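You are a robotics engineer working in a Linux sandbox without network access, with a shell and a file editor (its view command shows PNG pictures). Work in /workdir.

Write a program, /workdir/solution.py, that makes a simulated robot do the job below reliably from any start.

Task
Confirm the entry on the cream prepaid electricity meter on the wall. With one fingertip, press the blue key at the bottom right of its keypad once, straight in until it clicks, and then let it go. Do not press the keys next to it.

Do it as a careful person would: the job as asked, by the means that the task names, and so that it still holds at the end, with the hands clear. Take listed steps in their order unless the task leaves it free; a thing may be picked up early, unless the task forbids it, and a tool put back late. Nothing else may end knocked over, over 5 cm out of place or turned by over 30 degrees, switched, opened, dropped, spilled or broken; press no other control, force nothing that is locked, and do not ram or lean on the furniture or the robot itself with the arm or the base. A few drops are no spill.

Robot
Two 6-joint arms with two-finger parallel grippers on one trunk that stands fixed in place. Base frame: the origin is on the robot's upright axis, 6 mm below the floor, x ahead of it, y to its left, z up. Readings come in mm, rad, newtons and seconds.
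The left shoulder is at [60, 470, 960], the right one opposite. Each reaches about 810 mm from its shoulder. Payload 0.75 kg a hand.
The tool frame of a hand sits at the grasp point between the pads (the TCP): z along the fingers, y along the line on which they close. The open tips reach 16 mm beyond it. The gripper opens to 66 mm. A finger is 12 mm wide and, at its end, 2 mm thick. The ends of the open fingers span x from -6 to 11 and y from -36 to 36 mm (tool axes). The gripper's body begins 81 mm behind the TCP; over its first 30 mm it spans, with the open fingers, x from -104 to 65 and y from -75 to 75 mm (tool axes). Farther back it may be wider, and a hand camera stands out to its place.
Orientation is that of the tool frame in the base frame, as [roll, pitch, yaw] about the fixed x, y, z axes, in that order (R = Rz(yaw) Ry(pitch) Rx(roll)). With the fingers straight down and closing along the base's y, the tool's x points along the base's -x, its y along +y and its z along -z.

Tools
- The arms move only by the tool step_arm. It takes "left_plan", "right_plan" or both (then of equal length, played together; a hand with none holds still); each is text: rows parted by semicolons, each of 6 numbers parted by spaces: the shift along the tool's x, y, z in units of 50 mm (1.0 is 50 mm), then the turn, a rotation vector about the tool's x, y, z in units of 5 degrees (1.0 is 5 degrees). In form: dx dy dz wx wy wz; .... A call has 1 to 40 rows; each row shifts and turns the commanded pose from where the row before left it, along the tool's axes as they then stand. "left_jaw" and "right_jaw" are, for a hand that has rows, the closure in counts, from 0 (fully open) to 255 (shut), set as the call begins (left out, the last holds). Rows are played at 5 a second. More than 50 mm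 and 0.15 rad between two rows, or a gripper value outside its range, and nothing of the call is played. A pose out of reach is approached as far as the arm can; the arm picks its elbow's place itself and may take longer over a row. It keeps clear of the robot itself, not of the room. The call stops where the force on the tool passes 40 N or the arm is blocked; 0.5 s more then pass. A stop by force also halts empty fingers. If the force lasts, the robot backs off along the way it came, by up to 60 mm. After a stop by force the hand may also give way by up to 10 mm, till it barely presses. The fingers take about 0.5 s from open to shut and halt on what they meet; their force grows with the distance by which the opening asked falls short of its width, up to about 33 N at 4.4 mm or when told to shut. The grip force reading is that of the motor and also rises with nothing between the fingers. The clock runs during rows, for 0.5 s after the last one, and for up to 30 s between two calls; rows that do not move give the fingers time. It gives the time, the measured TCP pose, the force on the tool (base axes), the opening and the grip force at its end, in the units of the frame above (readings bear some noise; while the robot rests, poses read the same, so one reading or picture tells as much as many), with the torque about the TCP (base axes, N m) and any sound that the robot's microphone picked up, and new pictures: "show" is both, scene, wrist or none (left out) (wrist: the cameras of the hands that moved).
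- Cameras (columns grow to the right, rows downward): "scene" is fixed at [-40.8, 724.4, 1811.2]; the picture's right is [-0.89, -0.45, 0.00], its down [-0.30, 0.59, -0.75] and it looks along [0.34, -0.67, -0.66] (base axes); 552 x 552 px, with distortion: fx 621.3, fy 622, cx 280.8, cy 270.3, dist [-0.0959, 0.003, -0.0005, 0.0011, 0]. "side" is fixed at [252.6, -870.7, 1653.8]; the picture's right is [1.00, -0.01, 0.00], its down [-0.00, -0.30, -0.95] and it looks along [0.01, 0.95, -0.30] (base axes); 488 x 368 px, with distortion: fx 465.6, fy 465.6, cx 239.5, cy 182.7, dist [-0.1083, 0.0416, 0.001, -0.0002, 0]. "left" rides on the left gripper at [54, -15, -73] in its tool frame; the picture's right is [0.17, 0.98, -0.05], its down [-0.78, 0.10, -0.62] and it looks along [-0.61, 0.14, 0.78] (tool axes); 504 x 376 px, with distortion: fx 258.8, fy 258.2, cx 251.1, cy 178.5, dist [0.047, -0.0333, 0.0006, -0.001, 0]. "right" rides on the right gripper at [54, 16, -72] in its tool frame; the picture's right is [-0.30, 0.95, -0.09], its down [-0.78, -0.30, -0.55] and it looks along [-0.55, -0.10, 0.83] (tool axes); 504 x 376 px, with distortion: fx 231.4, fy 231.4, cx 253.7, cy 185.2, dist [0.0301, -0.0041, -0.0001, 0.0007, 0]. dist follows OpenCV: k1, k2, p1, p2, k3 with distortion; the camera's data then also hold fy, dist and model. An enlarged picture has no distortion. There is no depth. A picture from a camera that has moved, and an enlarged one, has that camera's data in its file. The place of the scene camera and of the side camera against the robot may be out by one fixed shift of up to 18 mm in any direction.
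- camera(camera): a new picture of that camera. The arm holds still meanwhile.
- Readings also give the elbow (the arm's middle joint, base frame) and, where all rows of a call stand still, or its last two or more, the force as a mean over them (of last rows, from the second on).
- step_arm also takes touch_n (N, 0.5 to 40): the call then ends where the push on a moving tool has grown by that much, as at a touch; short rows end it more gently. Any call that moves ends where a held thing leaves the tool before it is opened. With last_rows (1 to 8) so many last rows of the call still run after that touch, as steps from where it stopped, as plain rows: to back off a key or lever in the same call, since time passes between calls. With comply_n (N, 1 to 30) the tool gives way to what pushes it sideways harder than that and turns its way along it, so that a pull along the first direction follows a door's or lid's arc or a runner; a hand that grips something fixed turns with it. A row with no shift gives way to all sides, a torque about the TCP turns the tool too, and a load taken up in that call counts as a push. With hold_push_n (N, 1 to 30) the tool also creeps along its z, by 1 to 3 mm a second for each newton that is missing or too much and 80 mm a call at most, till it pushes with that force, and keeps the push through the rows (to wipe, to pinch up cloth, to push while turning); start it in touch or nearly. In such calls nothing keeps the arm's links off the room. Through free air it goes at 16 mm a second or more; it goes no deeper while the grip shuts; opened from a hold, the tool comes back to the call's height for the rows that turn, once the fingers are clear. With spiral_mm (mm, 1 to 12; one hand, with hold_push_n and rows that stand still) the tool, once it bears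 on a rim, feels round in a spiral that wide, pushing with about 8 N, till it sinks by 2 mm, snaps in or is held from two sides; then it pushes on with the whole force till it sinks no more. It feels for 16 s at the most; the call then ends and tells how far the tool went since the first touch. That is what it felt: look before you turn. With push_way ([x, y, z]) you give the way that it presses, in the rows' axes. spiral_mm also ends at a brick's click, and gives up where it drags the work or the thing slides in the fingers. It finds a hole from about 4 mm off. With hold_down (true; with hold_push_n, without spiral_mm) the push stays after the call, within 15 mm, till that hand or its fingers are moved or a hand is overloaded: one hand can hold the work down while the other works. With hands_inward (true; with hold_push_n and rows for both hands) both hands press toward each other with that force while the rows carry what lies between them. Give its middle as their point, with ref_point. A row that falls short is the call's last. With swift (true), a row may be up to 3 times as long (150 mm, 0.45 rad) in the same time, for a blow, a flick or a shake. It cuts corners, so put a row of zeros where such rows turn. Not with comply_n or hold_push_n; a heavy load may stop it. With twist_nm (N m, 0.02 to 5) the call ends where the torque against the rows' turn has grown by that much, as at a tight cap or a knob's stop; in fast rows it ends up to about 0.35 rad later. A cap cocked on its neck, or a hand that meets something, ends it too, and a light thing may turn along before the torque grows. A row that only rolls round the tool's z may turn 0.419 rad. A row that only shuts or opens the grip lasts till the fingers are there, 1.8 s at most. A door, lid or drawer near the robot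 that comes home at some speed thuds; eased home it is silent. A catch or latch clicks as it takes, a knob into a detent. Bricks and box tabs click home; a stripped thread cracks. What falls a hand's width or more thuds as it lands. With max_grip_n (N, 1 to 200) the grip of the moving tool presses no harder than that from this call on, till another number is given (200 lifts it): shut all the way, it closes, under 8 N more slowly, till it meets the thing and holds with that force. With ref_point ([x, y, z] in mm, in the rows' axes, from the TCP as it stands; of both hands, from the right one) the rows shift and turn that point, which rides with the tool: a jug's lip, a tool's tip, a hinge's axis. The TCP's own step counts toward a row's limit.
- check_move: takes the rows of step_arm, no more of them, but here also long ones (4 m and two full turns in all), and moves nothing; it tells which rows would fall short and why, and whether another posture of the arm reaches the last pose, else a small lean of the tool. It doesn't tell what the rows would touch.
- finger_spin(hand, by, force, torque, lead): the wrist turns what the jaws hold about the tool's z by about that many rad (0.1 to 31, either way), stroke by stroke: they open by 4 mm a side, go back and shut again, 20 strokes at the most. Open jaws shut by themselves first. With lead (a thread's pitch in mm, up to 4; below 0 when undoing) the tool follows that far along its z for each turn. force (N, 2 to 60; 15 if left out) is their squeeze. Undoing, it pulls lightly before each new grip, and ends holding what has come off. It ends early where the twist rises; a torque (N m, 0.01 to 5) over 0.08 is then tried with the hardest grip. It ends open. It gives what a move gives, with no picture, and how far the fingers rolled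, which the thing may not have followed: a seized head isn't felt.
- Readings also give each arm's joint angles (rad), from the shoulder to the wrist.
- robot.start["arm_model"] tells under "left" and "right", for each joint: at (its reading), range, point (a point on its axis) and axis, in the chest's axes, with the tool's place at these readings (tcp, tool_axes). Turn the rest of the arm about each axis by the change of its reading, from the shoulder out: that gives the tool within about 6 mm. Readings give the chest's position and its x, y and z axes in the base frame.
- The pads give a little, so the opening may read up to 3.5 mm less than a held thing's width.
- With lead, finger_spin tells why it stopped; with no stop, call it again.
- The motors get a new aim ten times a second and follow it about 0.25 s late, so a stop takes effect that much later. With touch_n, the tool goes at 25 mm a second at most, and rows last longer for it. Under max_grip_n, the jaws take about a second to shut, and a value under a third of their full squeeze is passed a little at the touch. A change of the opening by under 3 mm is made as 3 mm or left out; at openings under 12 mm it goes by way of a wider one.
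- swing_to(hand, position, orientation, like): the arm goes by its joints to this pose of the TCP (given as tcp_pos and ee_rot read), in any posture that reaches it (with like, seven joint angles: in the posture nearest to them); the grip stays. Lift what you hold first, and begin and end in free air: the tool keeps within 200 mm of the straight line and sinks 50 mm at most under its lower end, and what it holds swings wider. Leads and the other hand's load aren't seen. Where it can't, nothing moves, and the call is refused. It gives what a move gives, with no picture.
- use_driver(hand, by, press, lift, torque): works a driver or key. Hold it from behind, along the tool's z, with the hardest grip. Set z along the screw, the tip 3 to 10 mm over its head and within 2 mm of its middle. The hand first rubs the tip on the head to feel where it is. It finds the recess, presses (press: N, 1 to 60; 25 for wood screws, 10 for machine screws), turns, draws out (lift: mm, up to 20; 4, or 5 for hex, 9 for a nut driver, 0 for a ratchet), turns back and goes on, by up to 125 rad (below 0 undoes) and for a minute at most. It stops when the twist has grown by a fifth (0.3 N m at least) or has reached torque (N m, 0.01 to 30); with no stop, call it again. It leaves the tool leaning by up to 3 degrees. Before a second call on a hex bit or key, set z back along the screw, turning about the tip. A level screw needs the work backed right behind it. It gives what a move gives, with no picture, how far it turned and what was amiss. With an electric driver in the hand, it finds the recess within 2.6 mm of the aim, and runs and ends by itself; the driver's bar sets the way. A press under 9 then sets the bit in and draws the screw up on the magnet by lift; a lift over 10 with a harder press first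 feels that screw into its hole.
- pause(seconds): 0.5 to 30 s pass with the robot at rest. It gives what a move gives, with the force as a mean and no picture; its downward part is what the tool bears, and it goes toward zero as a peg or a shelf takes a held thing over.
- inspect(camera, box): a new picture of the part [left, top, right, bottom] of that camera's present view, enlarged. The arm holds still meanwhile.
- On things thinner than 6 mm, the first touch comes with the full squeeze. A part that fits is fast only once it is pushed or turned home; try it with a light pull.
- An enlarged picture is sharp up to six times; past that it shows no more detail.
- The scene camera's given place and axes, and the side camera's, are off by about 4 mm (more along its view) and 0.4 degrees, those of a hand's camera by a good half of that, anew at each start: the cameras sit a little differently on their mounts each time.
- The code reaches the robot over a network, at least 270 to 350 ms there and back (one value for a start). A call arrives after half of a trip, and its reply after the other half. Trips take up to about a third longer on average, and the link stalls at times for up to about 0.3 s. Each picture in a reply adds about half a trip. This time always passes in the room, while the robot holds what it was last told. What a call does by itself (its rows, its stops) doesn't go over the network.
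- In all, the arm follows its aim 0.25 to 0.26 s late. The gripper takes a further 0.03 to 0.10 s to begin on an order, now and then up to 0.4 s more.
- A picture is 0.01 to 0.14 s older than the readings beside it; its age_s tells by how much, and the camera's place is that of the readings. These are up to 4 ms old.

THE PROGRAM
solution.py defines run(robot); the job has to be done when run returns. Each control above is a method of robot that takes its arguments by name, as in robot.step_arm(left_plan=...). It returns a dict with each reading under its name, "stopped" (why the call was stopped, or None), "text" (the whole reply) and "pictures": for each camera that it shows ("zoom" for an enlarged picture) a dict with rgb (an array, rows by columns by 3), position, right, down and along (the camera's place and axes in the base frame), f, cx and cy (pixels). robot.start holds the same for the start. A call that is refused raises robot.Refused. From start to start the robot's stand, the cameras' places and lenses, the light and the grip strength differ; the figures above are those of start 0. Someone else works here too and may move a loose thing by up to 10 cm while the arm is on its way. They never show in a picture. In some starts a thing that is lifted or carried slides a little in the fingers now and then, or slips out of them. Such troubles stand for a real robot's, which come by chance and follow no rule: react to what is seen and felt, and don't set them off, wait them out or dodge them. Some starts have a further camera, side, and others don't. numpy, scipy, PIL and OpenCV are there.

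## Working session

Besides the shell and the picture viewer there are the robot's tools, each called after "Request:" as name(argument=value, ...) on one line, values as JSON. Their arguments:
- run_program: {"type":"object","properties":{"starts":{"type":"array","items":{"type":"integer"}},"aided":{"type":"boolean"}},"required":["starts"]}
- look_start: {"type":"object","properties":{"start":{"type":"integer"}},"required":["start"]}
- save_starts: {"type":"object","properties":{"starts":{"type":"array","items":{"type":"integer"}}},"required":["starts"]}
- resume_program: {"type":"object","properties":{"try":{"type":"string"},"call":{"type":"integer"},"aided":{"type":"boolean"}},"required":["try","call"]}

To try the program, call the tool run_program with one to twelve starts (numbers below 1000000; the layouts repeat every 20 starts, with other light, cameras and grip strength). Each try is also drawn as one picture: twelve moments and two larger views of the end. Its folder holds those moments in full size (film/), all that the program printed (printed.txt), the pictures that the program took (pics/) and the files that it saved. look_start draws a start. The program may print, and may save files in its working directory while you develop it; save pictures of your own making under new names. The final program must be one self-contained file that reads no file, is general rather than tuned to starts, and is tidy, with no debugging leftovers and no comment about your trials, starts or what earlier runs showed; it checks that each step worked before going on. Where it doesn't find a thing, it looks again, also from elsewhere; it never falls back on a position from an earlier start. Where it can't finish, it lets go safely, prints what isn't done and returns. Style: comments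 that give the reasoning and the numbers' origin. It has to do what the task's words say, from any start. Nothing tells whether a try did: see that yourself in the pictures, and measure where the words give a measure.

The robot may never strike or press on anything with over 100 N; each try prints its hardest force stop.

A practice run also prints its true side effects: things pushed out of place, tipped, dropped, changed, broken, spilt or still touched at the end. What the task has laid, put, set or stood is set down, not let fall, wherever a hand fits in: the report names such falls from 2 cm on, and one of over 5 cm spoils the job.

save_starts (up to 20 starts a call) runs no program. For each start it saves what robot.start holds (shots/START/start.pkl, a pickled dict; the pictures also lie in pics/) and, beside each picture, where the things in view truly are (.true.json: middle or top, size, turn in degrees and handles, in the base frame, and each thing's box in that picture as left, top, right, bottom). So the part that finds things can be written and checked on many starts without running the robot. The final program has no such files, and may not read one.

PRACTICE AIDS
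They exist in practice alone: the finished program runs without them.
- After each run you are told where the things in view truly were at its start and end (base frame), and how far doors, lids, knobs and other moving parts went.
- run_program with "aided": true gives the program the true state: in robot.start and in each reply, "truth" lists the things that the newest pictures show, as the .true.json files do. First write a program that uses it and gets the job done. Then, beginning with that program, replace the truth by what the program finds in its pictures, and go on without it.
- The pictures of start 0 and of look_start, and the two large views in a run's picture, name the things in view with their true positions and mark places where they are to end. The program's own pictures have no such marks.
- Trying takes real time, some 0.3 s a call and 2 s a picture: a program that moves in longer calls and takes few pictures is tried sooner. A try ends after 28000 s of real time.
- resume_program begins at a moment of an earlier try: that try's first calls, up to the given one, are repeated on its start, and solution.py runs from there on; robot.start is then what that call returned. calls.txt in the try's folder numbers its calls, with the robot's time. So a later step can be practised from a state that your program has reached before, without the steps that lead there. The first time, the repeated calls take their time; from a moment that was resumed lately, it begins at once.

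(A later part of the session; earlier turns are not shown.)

View /workdir/runs/015_start6003/film.png

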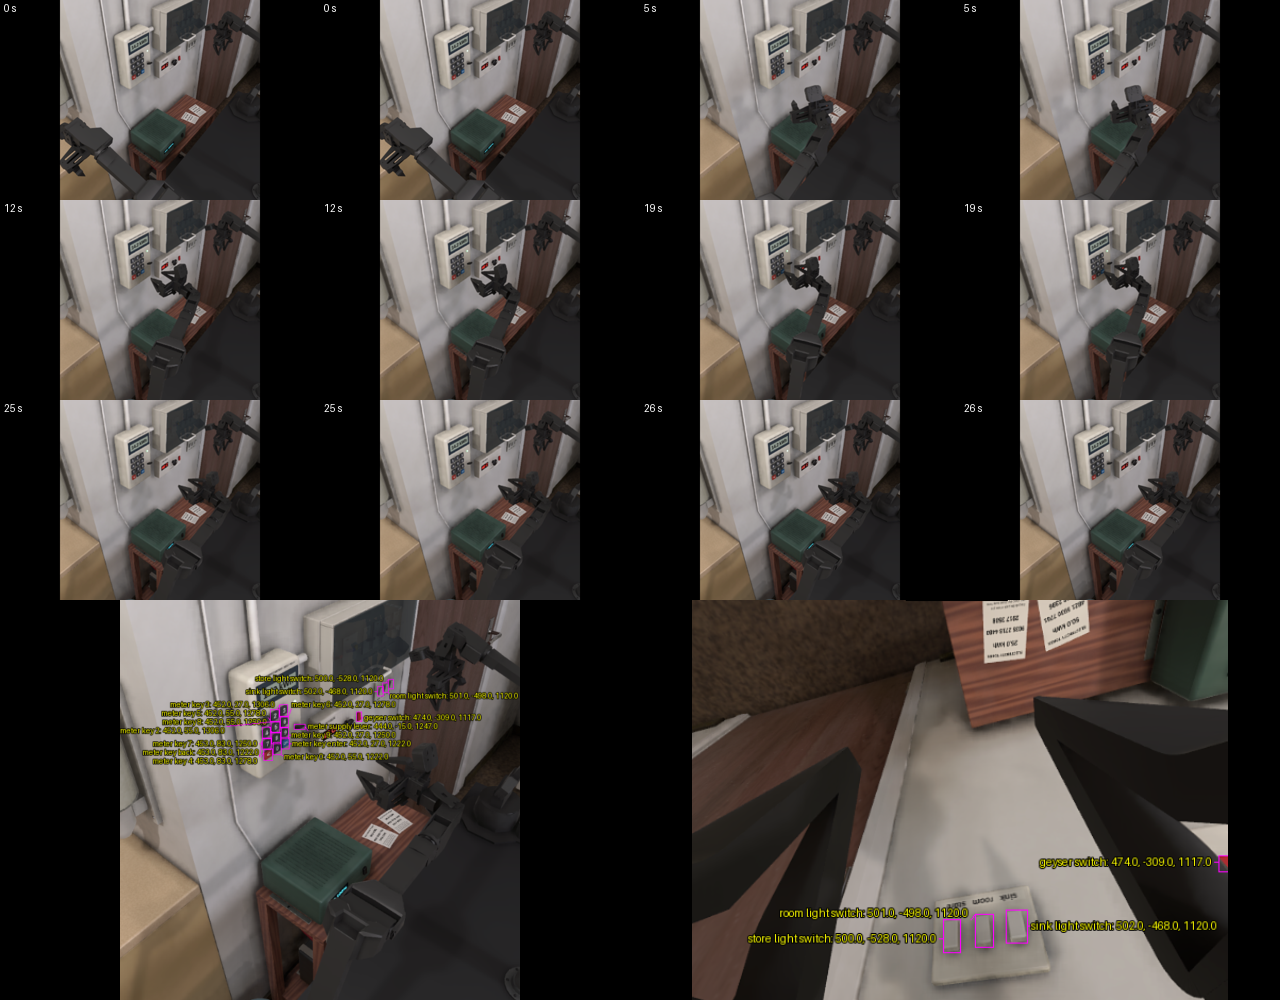

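Request:
run_program(starts=[11000,12006,13009,14012,15013,16015,17016,18017,19018,20019])

```text
start 11000: the program ran to its end; ended at 27 s after 11 calls; force stops 0; side effects: none; picture: runs/016_start11000/film.png
truly, at the start (base frame, mm): meter key enter middle [454.0, 69.0, 1232.0], slid to -0.0 (shut 0.0, open 3.0); meter key 0 middle [452.0, 97.0, 1232.0], slid to -0.0 (shut 0.0, open 3.0); meter key 9 middle [454.0, 69.0, 1260.0], slid to -0.0 (shut 0.0, open 3.0); room light switch middle [555.0, -449.0, 1129.0], turned to 16.0 degrees (shut 0.0, open 16.0); store light switch middle [557.0, -479.0, 1129.0], turned to 16.0 degrees (shut 0.0, open 16.0); sink light switch middle [553.0, -419.0, 1129.0], turned to 16.0 degrees (shut 0.0, open 16.0); breaker board cover middle [466.0, -265.0, 1353.0], turned to 0.0 degrees (shut 0.0, open 110.0); geyser thermostat dial middle [497.0, -208.0, 1130.0], turned to 60.0 degrees (shut 0.0, open 180.0); rice dispenser knob middle [630.0, 464.0, 1126.0], turned to 0.0 degrees (shut 0.0, open 180.0); meter key back middle [450.0, 125.0, 1232.0], slid to -0.0 (shut 0.0, open 3.0); meter key 7 middle [450.0, 125.0, 1260.0], slid to -0.0 (shut 0.0, open 3.0); meter key 4 middle [450.0, 125.0, 1288.0], slid to -0.0 (shut 0.0, open 3.0); meter key 1 middle [450.0, 125.0, 1316.0], slid to -0.0 (shut 0.0, open 3.0); meter key 8 middle [452.0, 97.0, 1260.0], slid to -0.0 (shut 0.0, open 3.0); meter key 5 middle [452.0, 97.0, 1288.0], slid to -0.0 (shut 0.0, open 3.0); meter key 2 middle [452.0, 97.0, 1316.0], slid to -0.0 (shut 0.0, open 3.0)
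truly, at the end (base frame, mm): meter key enter middle [454.0, 69.0, 1232.0], slid to -0.0 (shut 0.0, open 3.0); meter key 0 middle [452.0, 97.0, 1232.0], slid to -0.0 (shut 0.0, open 3.0); meter key 9 middle [454.0, 69.0, 1260.0], slid to -0.0 (shut 0.0, open 3.0); meter supply lever middle [451.0, 27.0, 1256.0], turned to 50.0 degrees (shut 0.0, open 50.0); meter key 6 middle [454.0, 69.0, 1288.0], slid to -0.0 (shut 0.0, open 3.0); meter key 8 middle [452.0, 97.0, 1260.0], slid to -0.0 (shut 0.0, open 3.0); meter key 5 middle [452.0, 97.0, 1288.0], slid to -0.0 (shut 0.0, open 3.0); meter key back middle [450.0, 125.0, 1232.0], slid to -0.0 (shut 0.0, open 3.0); meter key 3 middle [454.0, 69.0, 1316.0], slid to -0.0 (shut 0.0, open 3.0); meter key 7 middle [450.0, 125.0, 1260.0], slid to -0.0 (shut 0.0, open 3.0); meter key 2 middle [452.0, 97.0, 1316.0], slid to -0.0 (shut 0.0, open 3.0); meter key 4 middle [450.0, 125.0, 1288.0], slid to -0.0 (shut 0.0, open 3.0); meter key 1 middle [450.0, 125.0, 1316.0], slid to -0.0 (shut 0.0, open 3.0); room light switch middle [555.0, -449.0, 1129.0], turned to 16.0 degrees (shut 0.0, open 16.0); store light switch middle [557.0, -479.0, 1129.0], turned to 16.0 degrees (shut 0.0, open 16.0); sink light switch middle [553.0, -419.0, 1129.0], turned to 16.0 degrees (shut 0.0, open 16.0)
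truly, parts that move: meter key enter slides from 0 (shut) to 3 (open) mm: -0 at the start, -0 to 3 on the way, -0 at the end; meter key 0 slides from 0 (shut) to 3 (open) mm: -0 at the start, -0 to -0 on the way, -0 at the end; meter key 9 slides from 0 (shut) to 3 (open) mm: -0 at the start, -0 to -0 on the way, -0 at the end; room light switch turns from 0 (shut) to 16 (open) degrees: 16 at the start, 16 to 16 on the way, 16 at the end; store light switch turns from 0 (shut) to 16 (open) degrees: 16 at the start, 16 to 16 on the way, 16 at the end; sink light switch turns from 0 (shut) to 16 (open) degrees: 16 at the start, 16 to 16 on the way, 16 at the end; breaker board cover turns from 0 (shut) to 110 (open) degrees: 0 at the start, 0 to 0 on the way, 0 at the end; geyser thermostat dial turns from 0 (shut) to 180 (open) degrees: 60 at the start, 60 to 60 on the way, 60 at the end
Done: the blue key was pressed until it clicked, and let go.

start 12006: the program ran to its end; ended at 36 s after 14 calls; force stops 0; side effects: none; picture: runs/016_start12006/film.png
truly, at the start (base frame, mm): meter key enter middle [500.0, -33.0, 1232.0], slid to -0.0 (shut 0.0, open 3.0); meter key 0 middle [503.0, -5.0, 1232.0], slid to -0.0 (shut 0.0, open 3.0); meter key 9 middle [500.0, -33.0, 1260.0], slid to -0.0 (shut 0.0, open 3.0); sink light switch middle [510.0, -531.0, 1130.0], turned to 16.0 degrees (shut 0.0, open 16.0); geyser switch middle [496.0, -370.0, 1127.0], turned to 0.0 degrees (shut 0.0, open 16.0); room light switch middle [507.0, -560.0, 1130.0], turned to 16.0 degrees (shut 0.0, open 16.0); store light switch middle [504.0, -590.0, 1130.0], turned to 16.0 degrees (shut 0.0, open 16.0); geyser thermostat dial middle [493.0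, -313.0, 1131.0], turned to 60.0 degrees (shut 0.0, open 180.0); breaker board cover middle [453.0, -364.0, 1354.0], turned to 0.0 degrees (shut 0.0, open 110.0); 25 unit token slip middle [363.0, -435.0, 729.0], its own corners [[324.0, -388.0, 728.0], [306.0, -456.0, 728.0], [403.0, -482.0, 728.0], [421.0, -414.0, 728.0]], 100% lying open
truly, at the end (base frame, mm): meter key enter middle [500.0, -33.0, 1232.0], slid to -0.0 (shut 0.0, open 3.0); meter key 0 middle [503.0, -5.0, 1232.0], slid to -0.0 (shut 0.0, open 3.0); meter key 9 middle [500.0, -33.0, 1260.0], slid to -0.0 (shut 0.0, open 3.0); meter supply lever middle [489.0, -74.0, 1257.0], turned to 50.0 degrees (shut 0.0, open 50.0); meter key 8 middle [503.0, -5.0, 1260.0], slid to -0.0 (shut 0.0, open 3.0); meter key 6 middle [500.0, -33.0, 1288.0], slid to -0.0 (shut 0.0, open 3.0); meter key back middle [506.0, 23.0, 1232.0], slid to -0.0 (shut 0.0, open 3.0); meter key 5 middle [503.0, -5.0, 1288.0], slid to -0.0 (shut 0.0, open 3.0); meter key 7 middle [506.0, 23.0, 1260.0], slid to -0.0 (shut 0.0, open 3.0); meter key 3 middle [500.0, -33.0, 1316.0], slid to -0.0 (shut 0.0, open 3.0); meter key 4 middle [506.0, 23.0, 1288.0], slid to -0.0 (shut 0.0, open 3.0); meter key 2 middle [503.0, -5.0, 1316.0], slid to -0.0 (shut 0.0, open 3.0); meter key 1 middle [506.0, 23.0, 1316.0], slid to -0.0 (shut 0.0, open 3.0); geyser thermostat dial middle [493.0, -313.0, 1131.0], turned to 60.0 degrees (shut 0.0, open 180.0); breaker board cover middle [453.0, -364.0, 1354.0], turned to 0.0 degrees (shut 0.0, open 110.0); geyser switch middle [496.0, -370.0, 1127.0], turned to 0.0 degrees (shut 0.0, open 16.0)
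truly, parts that move: meter key enter slides from 0 (shut) to 3 (open) mm: -0 at the start, -0 to 2.8 on the way, -0 at the end; meter key 0 slides from 0 (shut) to 3 (open) mm: -0 at the start, -0 to -0 on the way, -0 at the end; meter key 9 slides from 0 (shut) to 3 (open) mm: -0 at the start, -0 to -0 on the way, -0 at the end; sink light switch turns from 0 (shut) to 16 (open) degrees: 16 at the start, 16 to 16 on the way, 16 at the end; geyser switch turns from 0 (shut) to 16 (open) degrees: 0 at the start, 0 to 0 on the way, 0 at the end; room light switch turns from 0 (shut) to 16 (open) degrees: 16 at the start, 16 to 16 on the way, 16 at the end; store light switch turns from 0 (shut) to 16 (open) degrees: 16 at the start, 16 to 16 on the way, 16 at the end; geyser thermostat dial turns from 0 (shut) to 180 (open) degrees: 60 at the start, 60 to 60 on the way, 60 at the end
Done: the blue key was pressed until it clicked, and let go.

start 13009: the program ran to its end; ended at 25 s after 11 calls; force stops 0; side effects: none; picture: runs/016_start13009/film.png
truly, at the start (base frame, mm): meter key enter middle [465.0, 45.0, 1223.0], slid to -0.0 (shut 0.0, open 3.0); meter key 0 middle [466.0, 73.0, 1223.0], slid to -0.0 (shut 0.0, open 3.0); meter key 9 middle [465.0, 45.0, 1251.0], slid to -0.0 (shut 0.0, open 3.0); room light switch middle [511.0, -480.0, 1121.0], turned to 16.0 degrees (shut 0.0, open 16.0); sink light switch middle [512.0, -450.0, 1121.0], turned to 16.0 degrees (shut 0.0, open 16.0); store light switch middle [510.0, -510.0, 1121.0], turned to 16.0 degrees (shut 0.0, open 16.0); geyser switch middle [485.0, -291.0, 1118.0], turned to 0.0 degrees (shut 0.0, open 16.0); breaker board cover middle [442.0, -288.0, 1345.0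], turned to 0.0 degrees (shut 0.0, open 110.0); geyser thermostat dial middle [478.0, -234.0, 1122.0], turned to 60.0 degrees (shut 0.0, open 180.0); rice dispenser knob middle [682.0, 420.0, 1117.0], turned to 0.0 degrees (shut 0.0, open 180.0); meter key back middle [467.0, 101.0, 1223.0], slid to -0.0 (shut 0.0, open 3.0); meter key 7 middle [467.0, 101.0, 1251.0], slid to -0.0 (shut 0.0, open 3.0); meter key 4 middle [467.0, 101.0, 1279.0], slid to -0.0 (shut 0.0, open 3.0); meter key 1 middle [467.0, 101.0, 1307.0], slid to -0.0 (shut 0.0, open 3.0); meter key 8 middle [466.0, 73.0, 1251.0], slid to -0.0 (shut 0.0, open 3.0); meter key 5 middle [466.0, 73.0, 1279.0], slid to -0.0 (shut 0.0, open 3.0)
truly, at the end (base frame, mm): meter key enter middle [465.0, 45.0, 1223.0], slid to -0.0 (shut 0.0, open 3.0); meter key 0 middle [466.0, 73.0, 1223.0], slid to -0.0 (shut 0.0, open 3.0); meter key 9 middle [465.0, 45.0, 1251.0], slid to -0.0 (shut 0.0, open 3.0); meter supply lever middle [458.0, 4.0, 1248.0], turned to 50.0 degrees (shut 0.0, open 50.0); room light switch middle [511.0, -480.0, 1121.0], turned to 16.0 degrees (shut 0.0, open 16.0); sink light switch middle [512.0, -450.0, 1121.0], turned to 16.0 degrees (shut 0.0, open 16.0); store light switch middle [510.0, -510.0, 1121.0], turned to 16.0 degrees (shut 0.0, open 16.0); meter key 6 middle [465.0, 45.0, 1279.0], slid to -0.0 (shut 0.0, open 3.0); meter key 8 middle [466.0, 73.0, 1251.0], slid to -0.0 (shut 0.0, open 3.0); meter key 3 middle [465.0, 45.0, 1307.0], slid to -0.0 (shut 0.0, open 3.0); meter key 5 middle [466.0, 73.0, 1279.0], slid to -0.0 (shut 0.0, open 3.0); meter key back middle [467.0, 101.0, 1223.0], slid to -0.0 (shut 0.0, open 3.0); meter key 7 middle [467.0, 101.0, 1251.0],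 slid to -0.0 (shut 0.0, open 3.0); meter key 2 middle [466.0, 73.0, 1307.0], slid to -0.0 (shut 0.0, open 3.0); meter key 4 middle [467.0, 101.0, 1279.0], slid to -0.0 (shut 0.0, open 3.0); geyser switch middle [485.0, -291.0, 1118.0], turned to 0.0 degrees (shut 0.0, open 16.0)
truly, parts that move: meter key enter slides from 0 (shut) to 3 (open) mm: -0 at the start, -0 to 3 on the way, -0 at the end; meter key 0 slides from 0 (shut) to 3 (open) mm: -0 at the start, -0 to -0 on the way, -0 at the end; meter key 9 slides from 0 (shut) to 3 (open) mm: -0 at the start, -0 to -0 on the way, -0 at the end; room light switch turns from 0 (shut) to 16 (open) degrees: 16 at the start, 16 to 16 on the way, 16 at the end; sink light switch turns from 0 (shut) to 16 (open) degrees: 16 at the start, 16 to 16 on the way, 16 at the end; store light switch turns from 0 (shut) to 16 (open) degrees: 16 at the start, 16 to 16 on the way, 16 at the end; geyser switch turns from 0 (shut) to 16 (open) degrees: 0 at the start, 0 to 0 on the way, 0 at the end; breaker board cover turns from 0 (shut) to 110 (open) degrees: 0 at the start, 0 to 0 on the way, 0 at the end
Done: the blue key was pressed until it clicked, and let go.

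start 14012: the program ran to its end; ended at 26 s after 11 calls; force stops 0; side effects: none; picture: runs/016_start14012/film.png
truly, at the start (base frame, mm): meter key enter middle [485.0, 27.0, 1226.0], slid to -0.0 (shut 0.0, open 3.0); meter key 0 middle [486.0, 55.0, 1226.0], slid to -0.0 (shut 0.0, open 3.0); meter key 9 middle [485.0, 27.0, 1254.0], slid to -0.0 (shut 0.0, open 3.0); sink light switch middle [514.0, -470.0, 1123.0], turned to 16.0 degrees (shut 0.0, open 16.0); room light switch middle [512.0, -500.0, 1123.0], turned to 16.0 degrees (shut 0.0, open 16.0); store light switch middle [510.0, -530.0, 1123.0], turned to 16.0 degrees (shut 0.0, open 16.0); geyser switch middle [493.0, -311.0, 1120.0], turned to 0.0 degrees (shut 0.0, open 16.0); geyser thermostat dial middle [488.0, -253.0, 1124.0], turned to 60.0 degrees (shut 0.0, open 180.0); breaker board cover middle [450.0, -306.0, 1347.0], turned to 0.0 degrees (shut 0.0, open 110.0); rice dispenser knob middle [714.0, 393.0, 1120.0], turned to 0.0 degrees (shut 0.0, open 180.0); meter key back middle [488.0, 83.0, 1226.0], slid to -0.0 (shut 0.0, open 3.0); meter key 7 middle [488.0, 83.0, 1254.0], slid to -0.0 (shut 0.0, open 3.0); 25 unit token slip middle [363.0, -380.0, 722.0], its own corners [[322.0, -335.0, 722.0], [307.0, -403.0, 722.0], [404.0, -425.0, 722.0], [420.0, -357.0, 722.0]], 100% lying open; meter key 4 middle [488.0, 83.0, 1282.0], slid to -0.0 (shut 0.0, open 3.0)
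truly, at the end (base frame, mm): meter key enter middle [485.0, 27.0, 1226.0], slid to -0.0 (shut 0.0, open 3.0); meter key 0 middle [486.0, 55.0, 1226.0], slid to -0.0 (shut 0.0, open 3.0); meter key 9 middle [485.0, 27.0, 1254.0], slid to -0.0 (shut 0.0, open 3.0); sink light switch middle [514.0, -470.0, 1123.0], turned to 16.0 degrees (shut 0.0, open 16.0); room light switch middle [512.0, -500.0, 1123.0], turned to 16.0 degrees (shut 0.0, open 16.0); meter supply lever middle [476.0, -15.0, 1250.0], turned to 50.0 degrees (shut 0.0, open 50.0); store light switch middle [510.0, -530.0, 1123.0], turned to 16.0 degrees (shut 0.0, open 16.0); meter key 6 middle [485.0, 27.0, 1282.0], slid to -0.0 (shut 0.0, open 3.0); meter key 8 middle [486.0, 55.0, 1254.0], slid to -0.0 (shut 0.0, open 3.0); meter key 3 middle [485.0, 27.0, 1310.0], slid to -0.0 (shut 0.0, open 3.0); geyser switch middle [493.0, -311.0, 1120.0], turned to 0.0 degrees (shut 0.0, open 16.0); meter key 5 middle [486.0, 55.0, 1282.0], slid to -0.0 (shut 0.0, open 3.0); meter key back middle [488.0, 83.0, 1226.0], slid to -0.0 (shut 0.0, open 3.0); meter key 7 middle [488.0, 83.0, 1254.0], slid to -0.0 (shut 0.0, open 3.0); meter key 2 middle [486.0, 55.0, 1310.0], slid to -0.0 (shut 0.0, open 3.0); meter key 4 middle [488.0, 83.0, 1282.0], slid to -0.0 (shut 0.0, open 3.0)
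truly, parts that move: meter key enter slides from 0 (shut) to 3 (open) mm: -0 at the start, -0 to 2.8 on the way, -0 at the end; meter key 0 slides from 0 (shut) to 3 (open) mm: -0 at the start, -0 to -0 on the way, -0 at the end; meter key 9 slides from 0 (shut) to 3 (open) mm: -0 at the start, -0 to -0 on the way, -0 at the end; sink light switch turns from 0 (shut) to 16 (open) degrees: 16 at the start, 16 to 16 on the way, 16 at the end; room light switch turns from 0 (shut) to 16 (open) degrees: 16 at the start, 16 to 16 on the way, 16 at the end; store light switch turns from 0 (shut) to 16 (open) degrees: 16 at the start, 16 to 16 on the way, 16 at the end; geyser switch turns from 0 (shut) to 16 (open) degrees: 0 at the start, 0 to 0 on the way, 0 at the end; geyser thermostat dial turns from 0 (shut) to 180 (open) degrees: 60 at the start, 60 to 60 on the way, 60 at the end
Done: the blue key was pressed until it clicked, and let go.

start 15013: the program ran to its end; ended at 25 s after 11 calls; force stops 0; side effects: none; picture: runs/016_start15013/film.png
truly, at the start (base frame, mm): meter key enter middle [436.0, 66.0, 1227.0], slid to -0.0 (shut 0.0, open 3.0); meter key 0 middle [436.0, 94.0, 1227.0], slid to -0.0 (shut 0.0, open 3.0); meter key 9 middle [436.0, 66.0, 1255.0], slid to -0.0 (shut 0.0, open 3.0); room light switch middle [509.0, -457.0, 1124.0], turned to 16.0 degrees (shut 0.0, open 16.0); store light switch middle [510.0, -487.0, 1124.0], turned to 16.0 degrees (shut 0.0, open 16.0); sink light switch middle [508.0, -427.0, 1124.0], turned to 16.0 degrees (shut 0.0, open 16.0); geyser switch middle [474.0, -269.0, 1122.0], turned to 0.0 degrees (shut 0.0, open 16.0); breaker board cover middle [430.0, -268.0, 1349.0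], turned to 0.0 degrees (shut 0.0, open 110.0); geyser thermostat dial middle [464.0, -212.0, 1126.0], turned to 60.0 degrees (shut 0.0, open 180.0); rice dispenser knob middle [634.0, 451.0, 1121.0], turned to 0.0 degrees (shut 0.0, open 180.0); meter key back middle [435.0, 122.0, 1227.0], slid to -0.0 (shut 0.0, open 3.0); meter key 7 middle [435.0, 122.0, 1255.0], slid to -0.0 (shut 0.0, open 3.0); meter key 4 middle [435.0, 122.0, 1283.0], slid to -0.0 (shut 0.0, open 3.0); meter key 1 middle [435.0, 122.0, 1311.0], slid to -0.0 (shut 0.0, open 3.0); meter key 8 middle [436.0, 94.0, 1255.0], slid to -0.0 (shut 0.0, open 3.0); meter key 5 middle [436.0, 94.0, 1283.0], slid to -0.0 (shut 0.0, open 3.0)
truly, at the end (base frame, mm): meter key enter middle [436.0, 66.0, 1227.0], slid to -0.0 (shut 0.0, open 3.0); meter key 0 middle [436.0, 94.0, 1227.0], slid to -0.0 (shut 0.0, open 3.0); meter key 9 middle [436.0, 66.0, 1255.0], slid to -0.0 (shut 0.0, open 3.0); meter supply lever middle [431.0, 24.0, 1251.0], turned to 50.0 degrees (shut 0.0, open 50.0); meter key 6 middle [436.0, 66.0, 1283.0], slid to -0.0 (shut 0.0, open 3.0); meter key 8 middle [436.0, 94.0, 1255.0], slid to -0.0 (shut 0.0, open 3.0); meter key 5 middle [436.0, 94.0, 1283.0], slid to -0.0 (shut 0.0, open 3.0); meter key 3 middle [436.0, 66.0, 1311.0], slid to -0.0 (shut 0.0, open 3.0); meter key back middle [435.0, 122.0, 1227.0], slid to -0.0 (shut 0.0, open 3.0); room light switch middle [509.0, -457.0, 1124.0], turned to 16.0 degrees (shut 0.0, open 16.0); store light switch middle [510.0, -487.0, 1124.0], turned to 16.0 degrees (shut 0.0, open 16.0); meter key 7 middle [435.0, 122.0, 1255.0], slid to -0.0 (shut 0.0, open 3.0); sink light switch middle [508.0, -427.0, 1124.0], turned to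 16.0 degrees (shut 0.0, open 16.0); meter key 2 middle [436.0, 94.0, 1311.0], slid to -0.0 (shut 0.0, open 3.0); meter key 4 middle [435.0, 122.0, 1283.0], slid to -0.0 (shut 0.0, open 3.0); meter key 1 middle [435.0, 122.0, 1311.0], slid to -0.0 (shut 0.0, open 3.0)
truly, parts that move: meter key enter slides from 0 (shut) to 3 (open) mm: -0 at the start, -0 to 2.6 on the way, -0 at the end; meter key 0 slides from 0 (shut) to 3 (open) mm: -0 at the start, -0 to -0 on the way, -0 at the end; meter key 9 slides from 0 (shut) to 3 (open) mm: -0 at the start, -0 to -0 on the way, -0 at the end; room light switch turns from 0 (shut) to 16 (open) degrees: 16 at the start, 16 to 16 on the way, 16 at the end; store light switch turns from 0 (shut) to 16 (open) degrees: 16 at the start, 16 to 16 on the way, 16 at the end; sink light switch turns from 0 (shut) to 16 (open) degrees: 16 at the start, 16 to 16 on the way, 16 at the end; geyser switch turns from 0 (shut) to 16 (open) degrees: 0 at the start, 0 to 0 on the way, 0 at the end; breaker board cover turns from 0 (shut) to 110 (open) degrees: 0 at the start, 0 to 0 on the way, 0 at the end
Done: the blue key was pressed until it clicked, and let go.

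start 16015: the program ran to its end; ended at 34 s after 14 calls; force stops 0; side effects: none; picture: runs/016_start16015/film.png
truly, at the start (base frame, mm): meter key enter middle [483.0, -52.0, 1218.0], slid to -0.0 (shut 0.0, open 3.0); meter key 0 middle [486.0, -24.0, 1218.0], slid to -0.0 (shut 0.0, open 3.0); meter key 9 middle [483.0, -52.0, 1246.0], slid to -0.0 (shut 0.0, open 3.0); geyser switch middle [484.0, -389.0, 1112.0], turned to 0.0 degrees (shut 0.0, open 16.0); sink light switch middle [501.0, -549.0, 1115.0], turned to 16.0 degrees (shut 0.0, open 16.0); geyser thermostat dial middle [480.0, -332.0, 1117.0], turned to 60.0 degrees (shut 0.0, open 180.0); room light switch middle [499.0, -579.0, 1115.0], turned to 16.0 degrees (shut 0.0, open 16.0); store light switch middle [496.0, -609.0, 1115.0], turned to 16.0 degrees (shut 0.0, open 16.0); breaker board cover middle [441.0, -384.0, 1340.0], turned to 0.0 degrees (shut 0.0, open 110.0); meter supply lever middle [473.0, -93.0, 1242.0], turned to 50.0 degrees (shut 0.0, open 50.0); 25 unit token slip middle [353.0, -456.0, 714.0], its own corners [[313.0, -410.0, 714.0], [296.0, -478.0, 714.0], [393.0, -502.0, 714.0], [410.0, -434.0, 714.0]], 100% lying open
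truly, at the end (base frame, mm): meter key enter middle [483.0, -52.0, 1218.0], slid to -0.0 (shut 0.0, open 3.0); meter key 0 middle [486.0, -24.0, 1218.0], slid to -0.0 (shut 0.0, open 3.0); meter key 9 middle [483.0, -52.0, 1246.0], slid to -0.0 (shut 0.0, open 3.0); meter supply lever middle [473.0, -93.0, 1242.0], turned to 50.0 degrees (shut 0.0, open 50.0); meter key 8 middle [486.0, -24.0, 1246.0], slid to -0.0 (shut 0.0, open 3.0); meter key 6 middle [483.0, -52.0, 1274.0], slid to -0.0 (shut 0.0, open 3.0); meter key back middle [488.0, 4.0, 1218.0], slid to -0.0 (shut 0.0, open 3.0); meter key 5 middle [486.0, -24.0, 1274.0], slid to -0.0 (shut 0.0, open 3.0); meter key 7 middle [488.0, 4.0, 1246.0], slid to -0.0 (shut 0.0, open 3.0); meter key 3 middle [483.0, -52.0, 1302.0], slid to -0.0 (shut 0.0, open 3.0); meter key 4 middle [488.0, 4.0, 1274.0], slid to -0.0 (shut 0.0, open 3.0); meter key 2 middle [486.0, -24.0, 1302.0], slid to -0.0 (shut 0.0, open 3.0); meter key 1 middle [488.0, 4.0, 1302.0], slid to -0.0 (shut 0.0, open 3.0); geyser thermostat dial middle [480.0, -332.0, 1117.0], turned to 60.0 degrees (shut 0.0, open 180.0); breaker board cover middle [441.0, -384.0, 1340.0], turned to 0.0 degrees (shut 0.0, open 110.0); geyser switch middle [484.0, -389.0, 1112.0], turned to 0.0 degrees (shut 0.0, open 16.0)
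truly, parts that move: meter key enter slides from 0 (shut) to 3 (open) mm: -0 at the start, -0 to 3 on the way, -0 at the end; meter key 0 slides from 0 (shut) to 3 (open) mm: -0 at the start, -0 to -0 on the way, -0 at the end; meter key 9 slides from 0 (shut) to 3 (open) mm: -0 at the start, -0 to -0 on the way, -0 at the end; geyser switch turns from 0 (shut) to 16 (open) degrees: 0 at the start, 0 to 0 on the way, 0 at the end; sink light switch turns from 0 (shut) to 16 (open) degrees: 16 at the start, 16 to 16 on the way, 16 at the end; geyser thermostat dial turns from 0 (shut) to 180 (open) degrees: 60 at the start, 60 to 60 on the way, 60 at the end; room light switch turns from 0 (shut) to 16 (open) degrees: 16 at the start, 16 to 16 on the way, 16 at the end; store light switch turns from 0 (shut) to 16 (open) degrees: 16 at the start, 16 to 16 on the way, 16 at the end
Done: the blue key was pressed until it clicked, and let go.

start 17016: the program ran to its end; ended at 35 s after 14 calls; force stops 0; side effects: none; picture: runs/016_start17016/film.png
truly, at the start (base frame, mm): meter key enter middle [456.0, -26.0, 1221.0], slid to -0.0 (shut 0.0, open 3.0); meter key 0 middle [457.0, 2.0, 1221.0], slid to -0.0 (shut 0.0, open 3.0); meter key 9 middle [456.0, -26.0, 1249.0], slid to -0.0 (shut 0.0, open 3.0); geyser switch middle [474.0, -363.0, 1116.0], turned to 0.0 degrees (shut 0.0, open 16.0); sink light switch middle [500.0, -522.0, 1119.0], turned to 16.0 degrees (shut 0.0, open 16.0); room light switch middle [499.0, -552.0, 1119.0], turned to 16.0 degrees (shut 0.0, open 16.0); store light switch middle [497.0, -582.0, 1119.0], turned to 16.0 degrees (shut 0.0, open 16.0); geyser thermostat dial middle [468.0, -305.0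, 1120.0], turned to 60.0 degrees (shut 0.0, open 180.0); breaker board cover middle [431.0, -359.0, 1343.0], turned to 0.0 degrees (shut 0.0, open 110.0); rice dispenser knob middle [676.0, 347.0, 1115.0], turned to 0.0 degrees (shut 0.0, open 180.0); meter supply lever middle [449.0, -68.0, 1246.0], turned to 50.0 degrees (shut 0.0, open 50.0); 25 unit token slip middle [347.0, -436.0, 718.0], its own corners [[304.0, -392.0, 717.0], [291.0, -461.0, 717.0], [389.0, -480.0, 717.0], [402.0, -411.0, 717.0]], 100% lying open
truly, at the end (base frame, mm): meter key enter middle [456.0, -26.0, 1221.0], slid to -0.0 (shut 0.0, open 3.0); meter key 0 middle [457.0, 2.0, 1221.0], slid to -0.0 (shut 0.0, open 3.0); meter key 9 middle [456.0, -26.0, 1249.0], slid to -0.0 (shut 0.0, open 3.0); meter supply lever middle [449.0, -68.0, 1246.0], turned to 50.0 degrees (shut 0.0, open 50.0); meter key 8 middle [457.0, 2.0, 1249.0], slid to -0.0 (shut 0.0, open 3.0); meter key back middle [458.0, 30.0, 1221.0], slid to -0.0 (shut 0.0, open 3.0); meter key 6 middle [456.0, -26.0, 1277.0], slid to -0.0 (shut 0.0, open 3.0); meter key 7 middle [458.0, 30.0, 1249.0], slid to -0.0 (shut 0.0, open 3.0); meter key 5 middle [457.0, 2.0, 1277.0], slid to -0.0 (shut 0.0, open 3.0); meter key 4 middle [458.0, 30.0, 1277.0], slid to -0.0 (shut 0.0, open 3.0); meter key 3 middle [456.0, -26.0, 1305.0], slid to -0.0 (shut 0.0, open 3.0); meter key 2 middle [457.0, 2.0, 1305.0], slid to -0.0 (shut 0.0, open 3.0); meter key 1 middle [458.0, 30.0, 1305.0], slid to -0.0 (shut 0.0, open 3.0); geyser thermostat dial middle [468.0, -305.0, 1120.0], turned to 60.0 degrees (shut 0.0, open 180.0); breaker board cover middle [431.0, -359.0, 1343.0], turned to 0.0 degrees (shut 0.0, open 110.0); geyser switch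 middle [474.0, -363.0, 1116.0], turned to 0.0 degrees (shut 0.0, open 16.0)
truly, parts that move: meter key enter slides from 0 (shut) to 3 (open) mm: -0 at the start, -0 to 3 on the way, -0 at the end; meter key 0 slides from 0 (shut) to 3 (open) mm: -0 at the start, -0 to -0 on the way, -0 at the end; meter key 9 slides from 0 (shut) to 3 (open) mm: -0 at the start, -0 to -0 on the way, -0 at the end; geyser switch turns from 0 (shut) to 16 (open) degrees: 0 at the start, 0 to 0 on the way, 0 at the end; sink light switch turns from 0 (shut) to 16 (open) degrees: 16 at the start, 16 to 16 on the way, 16 at the end; room light switch turns from 0 (shut) to 16 (open) degrees: 16 at the start, 16 to 16 on the way, 16 at the end; store light switch turns from 0 (shut) to 16 (open) degrees: 16 at the start, 16 to 16 on the way, 16 at the end; geyser thermostat dial turns from 0 (shut) to 180 (open) degrees: 60 at the start, 60 to 60 on the way, 60 at the end
Done: the blue key was pressed until it clicked, and let go.

start 18017: the program ran to its end; ended at 35 s after 14 calls; force stops 0; side effects: none; picture: runs/016_start18017/film.png
truly, at the start (base frame, mm): meter key enter middle [504.0, -25.0, 1232.0], slid to -0.0 (shut 0.0, open 3.0); meter key 0 middle [506.0, 3.0, 1232.0], slid to -0.0 (shut 0.0, open 3.0); meter key 9 middle [504.0, -25.0, 1260.0], slid to -0.0 (shut 0.0, open 3.0); sink light switch middle [529.0, -522.0, 1129.0], turned to 16.0 degrees (shut 0.0, open 16.0); geyser switch middle [510.0, -362.0, 1126.0], turned to 0.0 degrees (shut 0.0, open 16.0); room light switch middle [527.0, -552.0, 1129.0], turned to 16.0 degrees (shut 0.0, open 16.0); store light switch middle [525.0, -582.0, 1129.0], turned to 16.0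 degrees (shut 0.0, open 16.0); geyser thermostat dial middle [505.0, -305.0, 1131.0], turned to 60.0 degrees (shut 0.0, open 180.0); breaker board cover middle [466.0, -357.0, 1354.0], turned to 0.0 degrees (shut 0.0, open 110.0); 25 unit token slip middle [379.0, -431.0, 729.0], its own corners [[339.0, -385.0, 728.0], [323.0, -454.0, 728.0], [420.0, -476.0, 728.0], [436.0, -408.0, 728.0]], 100% lying open
truly, at the end (base frame, mm): meter key enter middle [504.0, -25.0, 1232.0], slid to -0.0 (shut 0.0, open 3.0); meter key 0 middle [506.0, 3.0, 1232.0], slid to -0.0 (shut 0.0, open 3.0); meter key 9 middle [504.0, -25.0, 1260.0], slid to -0.0 (shut 0.0, open 3.0); meter supply lever middle [494.0, -66.0, 1256.0], turned to 50.0 degrees (shut 0.0, open 50.0); meter key 8 middle [506.0, 3.0, 1260.0], slid to -0.0 (shut 0.0, open 3.0); meter key 6 middle [504.0, -25.0, 1288.0], slid to -0.0 (shut 0.0, open 3.0); meter key back middle [508.0, 31.0, 1232.0], slid to -0.0 (shut 0.0, open 3.0); meter key 5 middle [506.0, 3.0, 1288.0], slid to -0.0 (shut 0.0, open 3.0); meter key 7 middle [508.0, 31.0, 1260.0], slid to -0.0 (shut 0.0, open 3.0); meter key 3 middle [504.0, -25.0, 1316.0], slid to -0.0 (shut 0.0, open 3.0); meter key 4 middle [508.0, 31.0, 1288.0], slid to -0.0 (shut 0.0, open 3.0); meter key 2 middle [506.0, 3.0, 1316.0], slid to -0.0 (shut 0.0, open 3.0); meter key 1 middle [508.0, 31.0, 1316.0], slid to -0.0 (shut 0.0, open 3.0); geyser thermostat dial middle [505.0, -305.0, 1131.0], turned to 60.0 degrees (shut 0.0, open 180.0); breaker board cover middle [466.0, -357.0, 1354.0], turned to 0.0 degrees (shut 0.0, open 110.0); geyser switch middle [510.0, -362.0, 1126.0], turned to 0.0 degrees (shut 0.0, open 16.0)
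truly, parts that move: meter key enter slides from 0 (shut) to 3 (open) mm: -0 at the start, -0 to 2.5 on the way, -0 at the end; meter key 0 slides from 0 (shut) to 3 (open) mm: -0 at the start, -0 to -0 on the way, -0 at the end; meter key 9 slides from 0 (shut) to 3 (open) mm: -0 at the start, -0 to -0 on the way, -0 at the end; sink light switch turns from 0 (shut) to 16 (open) degrees: 16 at the start, 16 to 16 on the way, 16 at the end; geyser switch turns from 0 (shut) to 16 (open) degrees: 0 at the start, 0 to 0 on the way, 0 at the end; room light switch turns from 0 (shut) to 16 (open) degrees: 16 at the start, 16 to 16 on the way, 16 at the end; store light switch turns from 0 (shut) to 16 (open) degrees: 16 at the start, 16 to 16 on the way, 16 at the end; geyser thermostat dial turns from 0 (shut) to 180 (open) degrees: 60 at the start, 60 to 60 on the way, 60 at the end
Done: the blue key was pressed until it clicked, and let go.

start 19018: the program ran to its end; ended at 35 s after 14 calls; force stops 0; side effects: none; picture: runs/016_start19018/film.png
truly, at the start (base frame, mm): meter key enter middle [475.0, 0.0, 1232.0], slid to -0.0 (shut 0.0, open 3.0); meter key 0 middle [476.0, 28.0, 1232.0], slid to -0.0 (shut 0.0, open 3.0); meter key 9 middle [475.0, 0.0, 1260.0], slid to -0.0 (shut 0.0, open 3.0); sink light switch middle [519.0, -496.0, 1129.0], turned to 16.0 degrees (shut 0.0, open 16.0); room light switch middle [518.0, -526.0, 1129.0], turned to 16.0 degrees (shut 0.0, open 16.0); store light switch middle [517.0, -556.0, 1129.0], turned to 16.0 degrees (shut 0.0, open 16.0); geyser switch middle [494.0, -337.0, 1126.0], turned to 0.0 degrees (shut 0.0, open 16.0); geyser thermostat dial middle [487.0, -280.0,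 1131.0], turned to 60.0 degrees (shut 0.0, open 180.0); breaker board cover middle [451.0, -333.0, 1354.0], turned to 0.0 degrees (shut 0.0, open 110.0); rice dispenser knob middle [694.0, 373.0, 1126.0], turned to 0.0 degrees (shut 0.0, open 180.0); 25 unit token slip middle [366.0, -411.0, 729.0], its own corners [[324.0, -367.0, 728.0], [311.0, -435.0, 728.0], [409.0, -454.0, 728.0], [422.0, -386.0, 728.0]], 100% lying open
truly, at the end (base frame, mm): meter key enter middle [475.0, 0.0, 1232.0], slid to -0.0 (shut 0.0, open 3.0); meter key 0 middle [476.0, 28.0, 1232.0], slid to -0.0 (shut 0.0, open 3.0); meter key 9 middle [475.0, 0.0, 1260.0], slid to -0.0 (shut 0.0, open 3.0); meter supply lever middle [468.0, -42.0, 1256.0], turned to 50.0 degrees (shut 0.0, open 50.0); meter key 8 middle [476.0, 28.0, 1260.0], slid to -0.0 (shut 0.0, open 3.0); meter key back middle [477.0, 56.0, 1232.0], slid to -0.0 (shut 0.0, open 3.0); meter key 6 middle [475.0, 0.0, 1288.0], slid to -0.0 (shut 0.0, open 3.0); meter key 7 middle [477.0, 56.0, 1260.0], slid to -0.0 (shut 0.0, open 3.0); meter key 5 middle [476.0, 28.0, 1288.0], slid to -0.0 (shut 0.0, open 3.0); meter key 4 middle [477.0, 56.0, 1288.0], slid to -0.0 (shut 0.0, open 3.0); meter key 3 middle [475.0, 0.0, 1316.0], slid to -0.0 (shut 0.0, open 3.0); meter key 2 middle [476.0, 28.0, 1316.0], slid to -0.0 (shut 0.0, open 3.0); meter key 1 middle [477.0, 56.0, 1316.0], slid to -0.0 (shut 0.0, open 3.0); geyser thermostat dial middle [487.0, -280.0, 1131.0], turned to 60.0 degrees (shut 0.0, open 180.0); breaker board cover middle [451.0, -333.0, 1354.0], turned to 0.0 degrees (shut 0.0, open 110.0); geyser switch middle [494.0, -337.0, 1126.0], turned to 0.0 degrees (shut 0.0, open 16.0)
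truly, parts that move: meter key enter slides from 0 (shut) to 3 (open) mm: -0 at the start, -0 to 3 on the way, -0 at the end; meter key 0 slides from 0 (shut) to 3 (open) mm: -0 at the start, -0 to -0 on the way, -0 at the end; meter key 9 slides from 0 (shut) to 3 (open) mm: -0 at the start, -0 to -0 on the way, -0 at the end; sink light switch turns from 0 (shut) to 16 (open) degrees: 16 at the start, 16 to 16 on the way, 16 at the end; room light switch turns from 0 (shut) to 16 (open) degrees: 16 at the start, 16 to 16 on the way, 16 at the end; store light switch turns from 0 (shut) to 16 (open) degrees: 16 at the start, 16 to 16 on the way, 16 at the end; geyser switch turns from 0 (shut) to 16 (open) degrees: 0 at the start, 0 to 0 on the way, 0 at the end; geyser thermostat dial turns from 0 (shut) to 180 (open) degrees: 60 at the start, 60 to 60 on the way, 60 at the end
Done: the blue key was pressed until it clicked, and let go.

start 20019: the program ran to its end; ended at 36 s after 14 calls; force stops 0; side effects: none; picture: runs/016_start20019/film.png
truly, at the start (base frame, mm): meter key enter middle [471.0, -27.0, 1230.0], slid to -0.0 (shut 0.0, open 3.0); meter key 0 middle [472.0, 1.0, 1230.0], slid to -0.0 (shut 0.0, open 3.0); meter key 9 middle [471.0, -27.0, 1258.0], slid to -0.0 (shut 0.0, open 3.0); sink light switch middle [505.0, -524.0, 1128.0], turned to 16.0 degrees (shut 0.0, open 16.0); room light switch middle [503.0, -554.0, 1128.0], turned to 16.0 degrees (shut 0.0, open 16.0); store light switch middle [501.0, -584.0, 1128.0], turned to 16.0 degrees (shut 0.0, open 16.0); geyser thermostat dial middle [477.0, -307.0, 1129.0], turned to 60.0 degrees (shut 0.0, open 180.0); breaker board cover middle [439.0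, -360.0, 1352.0], turned to 0.0 degrees (shut 0.0, open 110.0); rice dispenser knob middle [697.0, 342.0, 1124.0], turned to 0.0 degrees (shut 0.0, open 180.0); 25 unit token slip middle [353.0, -435.0, 727.0], its own corners [[312.0, -391.0, 726.0], [297.0, -459.0, 726.0], [395.0, -480.0, 726.0], [410.0, -412.0, 726.0]], 100% lying open; meter supply lever middle [462.0, -69.0, 1255.0], turned to 50.0 degrees (shut 0.0, open 50.0)
truly, at the end (base frame, mm): meter key enter middle [471.0, -27.0, 1230.0], slid to -0.0 (shut 0.0, open 3.0); meter key 0 middle [472.0, 1.0, 1230.0], slid to -0.0 (shut 0.0, open 3.0); meter key 9 middle [471.0, -27.0, 1258.0], slid to -0.0 (shut 0.0, open 3.0); meter supply lever middle [462.0, -69.0, 1255.0], turned to 50.0 degrees (shut 0.0, open 50.0); meter key 8 middle [472.0, 1.0, 1258.0], slid to -0.0 (shut 0.0, open 3.0); meter key 6 middle [471.0, -27.0, 1286.0], slid to -0.0 (shut 0.0, open 3.0); meter key back middle [474.0, 29.0, 1230.0], slid to -0.0 (shut 0.0, open 3.0); meter key 5 middle [472.0, 1.0, 1286.0], slid to -0.0 (shut 0.0, open 3.0); meter key 7 middle [474.0, 29.0, 1258.0], slid to -0.0 (shut 0.0, open 3.0); meter key 4 middle [474.0, 29.0, 1286.0], slid to -0.0 (shut 0.0, open 3.0); meter key 3 middle [471.0, -27.0, 1314.0], slid to -0.0 (shut 0.0, open 3.0); meter key 2 middle [472.0, 1.0, 1314.0], slid to -0.0 (shut 0.0, open 3.0); meter key 1 middle [474.0, 29.0, 1314.0], slid to -0.0 (shut 0.0, open 3.0); geyser thermostat dial middle [477.0, -307.0, 1129.0], turned to 60.0 degrees (shut 0.0, open 180.0); breaker board cover middle [439.0, -360.0, 1352.0], turned to 0.0 degrees (shut 0.0, open 110.0)
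truly, parts that move: meter key enter slides from 0 (shut) to 3 (open) mm: -0 at the start, -0 to 2.8 on the way, -0 at the end; meter key 0 slides from 0 (shut) to 3 (open) mm: -0 at the start, -0 to -0 on the way, -0 at the end; meter key 9 slides from 0 (shut) to 3 (open) mm: -0 at the start, -0 to -0 on the way, -0 at the end; sink light switch turns from 0 (shut) to 16 (open) degrees: 16 at the start, 16 to 16 on the way, 16 at the end; room light switch turns from 0 (shut) to 16 (open) degrees: 16 at the start, 16 to 16 on the way, 16 at the end; store light switch turns from 0 (shut) to 16 (open) degrees: 16 at the start, 16 to 16 on the way, 16 at the end; geyser thermostat dial turns from 0 (shut) to 180 (open) degrees: 60 at the start, 60 to 60 on the way, 60 at the end; breaker board cover turns from 0 (shut) to 110 (open) degrees: 0 at the start, 0 to 0 on the way, 0 at the end
Done: the blue key was pressed until it clicked, and let go.
```

```bash
cd /workdir && cmp solution.py core.py && echo same && python -c "import ast;ast.parse(open('solution.py').read());print('parses')" && ls -l --time-style=full-iso solution.py && ls -ld --time-style=full-iso runs/015* runs/016* | head -30 && grep -n "open(\|truth\|imwrite\|pickle" solution.py; grep -n -i "click" solution.py
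```

```text
same
parses
-rw-r--r-- 1 agent agent 26235 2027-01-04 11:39:23.916974702 +0000 solution.py
drwxr-xr-x 4 agent agent 4096 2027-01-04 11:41:53.534369963 +0000 runs/015_start10011
drwxr-xr-x 4 agent agent 4096 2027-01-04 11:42:30.650371320 +0000 runs/015_start1010
drwxr-xr-x 4 agent agent 4096 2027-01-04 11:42:09.630370552 +0000 runs/015_start2014
drwxr-xr-x 4 agent agent 4096 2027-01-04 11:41:28.814369060 +0000 runs/015_start3008
drwxr-xr-x 4 agent agent 4096 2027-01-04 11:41:31.330369152 +0000 runs/015_start4001
drwxr-xr-x 4 agent agent 4096 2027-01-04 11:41:54.286369991 +0000 runs/015_start5002
drwxr-xr-x 4 agent agent 4096 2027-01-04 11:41:19.802368730 +0000 runs/015_start6003
drwxr-xr-x 4 agent agent 4096 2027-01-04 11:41:28.603868130 +0000 runs/015_start7004
drwxr-xr-x 4 agent agent 4096 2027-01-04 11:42:40.210371669 +0000 runs/015_start8005
drwxr-xr-x 4 agent agent 4096 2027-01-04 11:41:53.218369952 +0000 runs/015_start9007
drwxr-xr-x 4 agent agent 4096 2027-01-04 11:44:46.082376270 +0000 runs/016_start11000
drwxr-xr-x 4 agent agent 4096 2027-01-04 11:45:16.734377390 +0000 runs/016_start12006
drwxr-xr-x 4 agent agent 4096 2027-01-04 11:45:08.106377075 +0000 runs/016_start13009
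drwxr-xr-x 4 agent agent 4096 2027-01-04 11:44:33.726375818 +0000 runs/016_start14012
drwxr-xr-x 4 agent agent 4096 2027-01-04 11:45:32.686377973 +0000 runs/016_start15013
drwxr-xr-x 4 agent agent 4096 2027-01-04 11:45:21.082377549 +0000 runs/016_start16015
drwxr-xr-x 4 agent agent 4096 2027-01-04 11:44:54.390376573 +0000 runs/016_start17016
drwxr-xr-x 4 agent agent 4096 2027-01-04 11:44:49.990376413 +0000 runs/016_start18017
drwxr-xr-x 4 agent agent 4096 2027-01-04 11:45:40.818378270 +0000 runs/016_start19018
drwxr-xr-x 4 agent agent 4096 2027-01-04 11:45:20.238377518 +0000 runs/016_start20019
339:        self.clicked = False
359:        self.clicked |= "click" in str(self.reply.get("heard", ""))
485:        if arm.clicked:
486:            raise NotDone("something clicked on the way in, so no key was pressed after that")
500:            if arm.clicked or not tries_left:
525:    """Push straight in, deeper only while no click is heard, then let go at once."""
531:            if arm.clicked:
545:    # A key that hasn't clicked has confirmed nothing, so only then is there a second attempt.
549:        if arm.clicked:
551:    raise NotDone("the blue key was pushed and let go, but no click was heard")
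558:        print("Done: the blue key was pressed until it clicked, and let go.")
```

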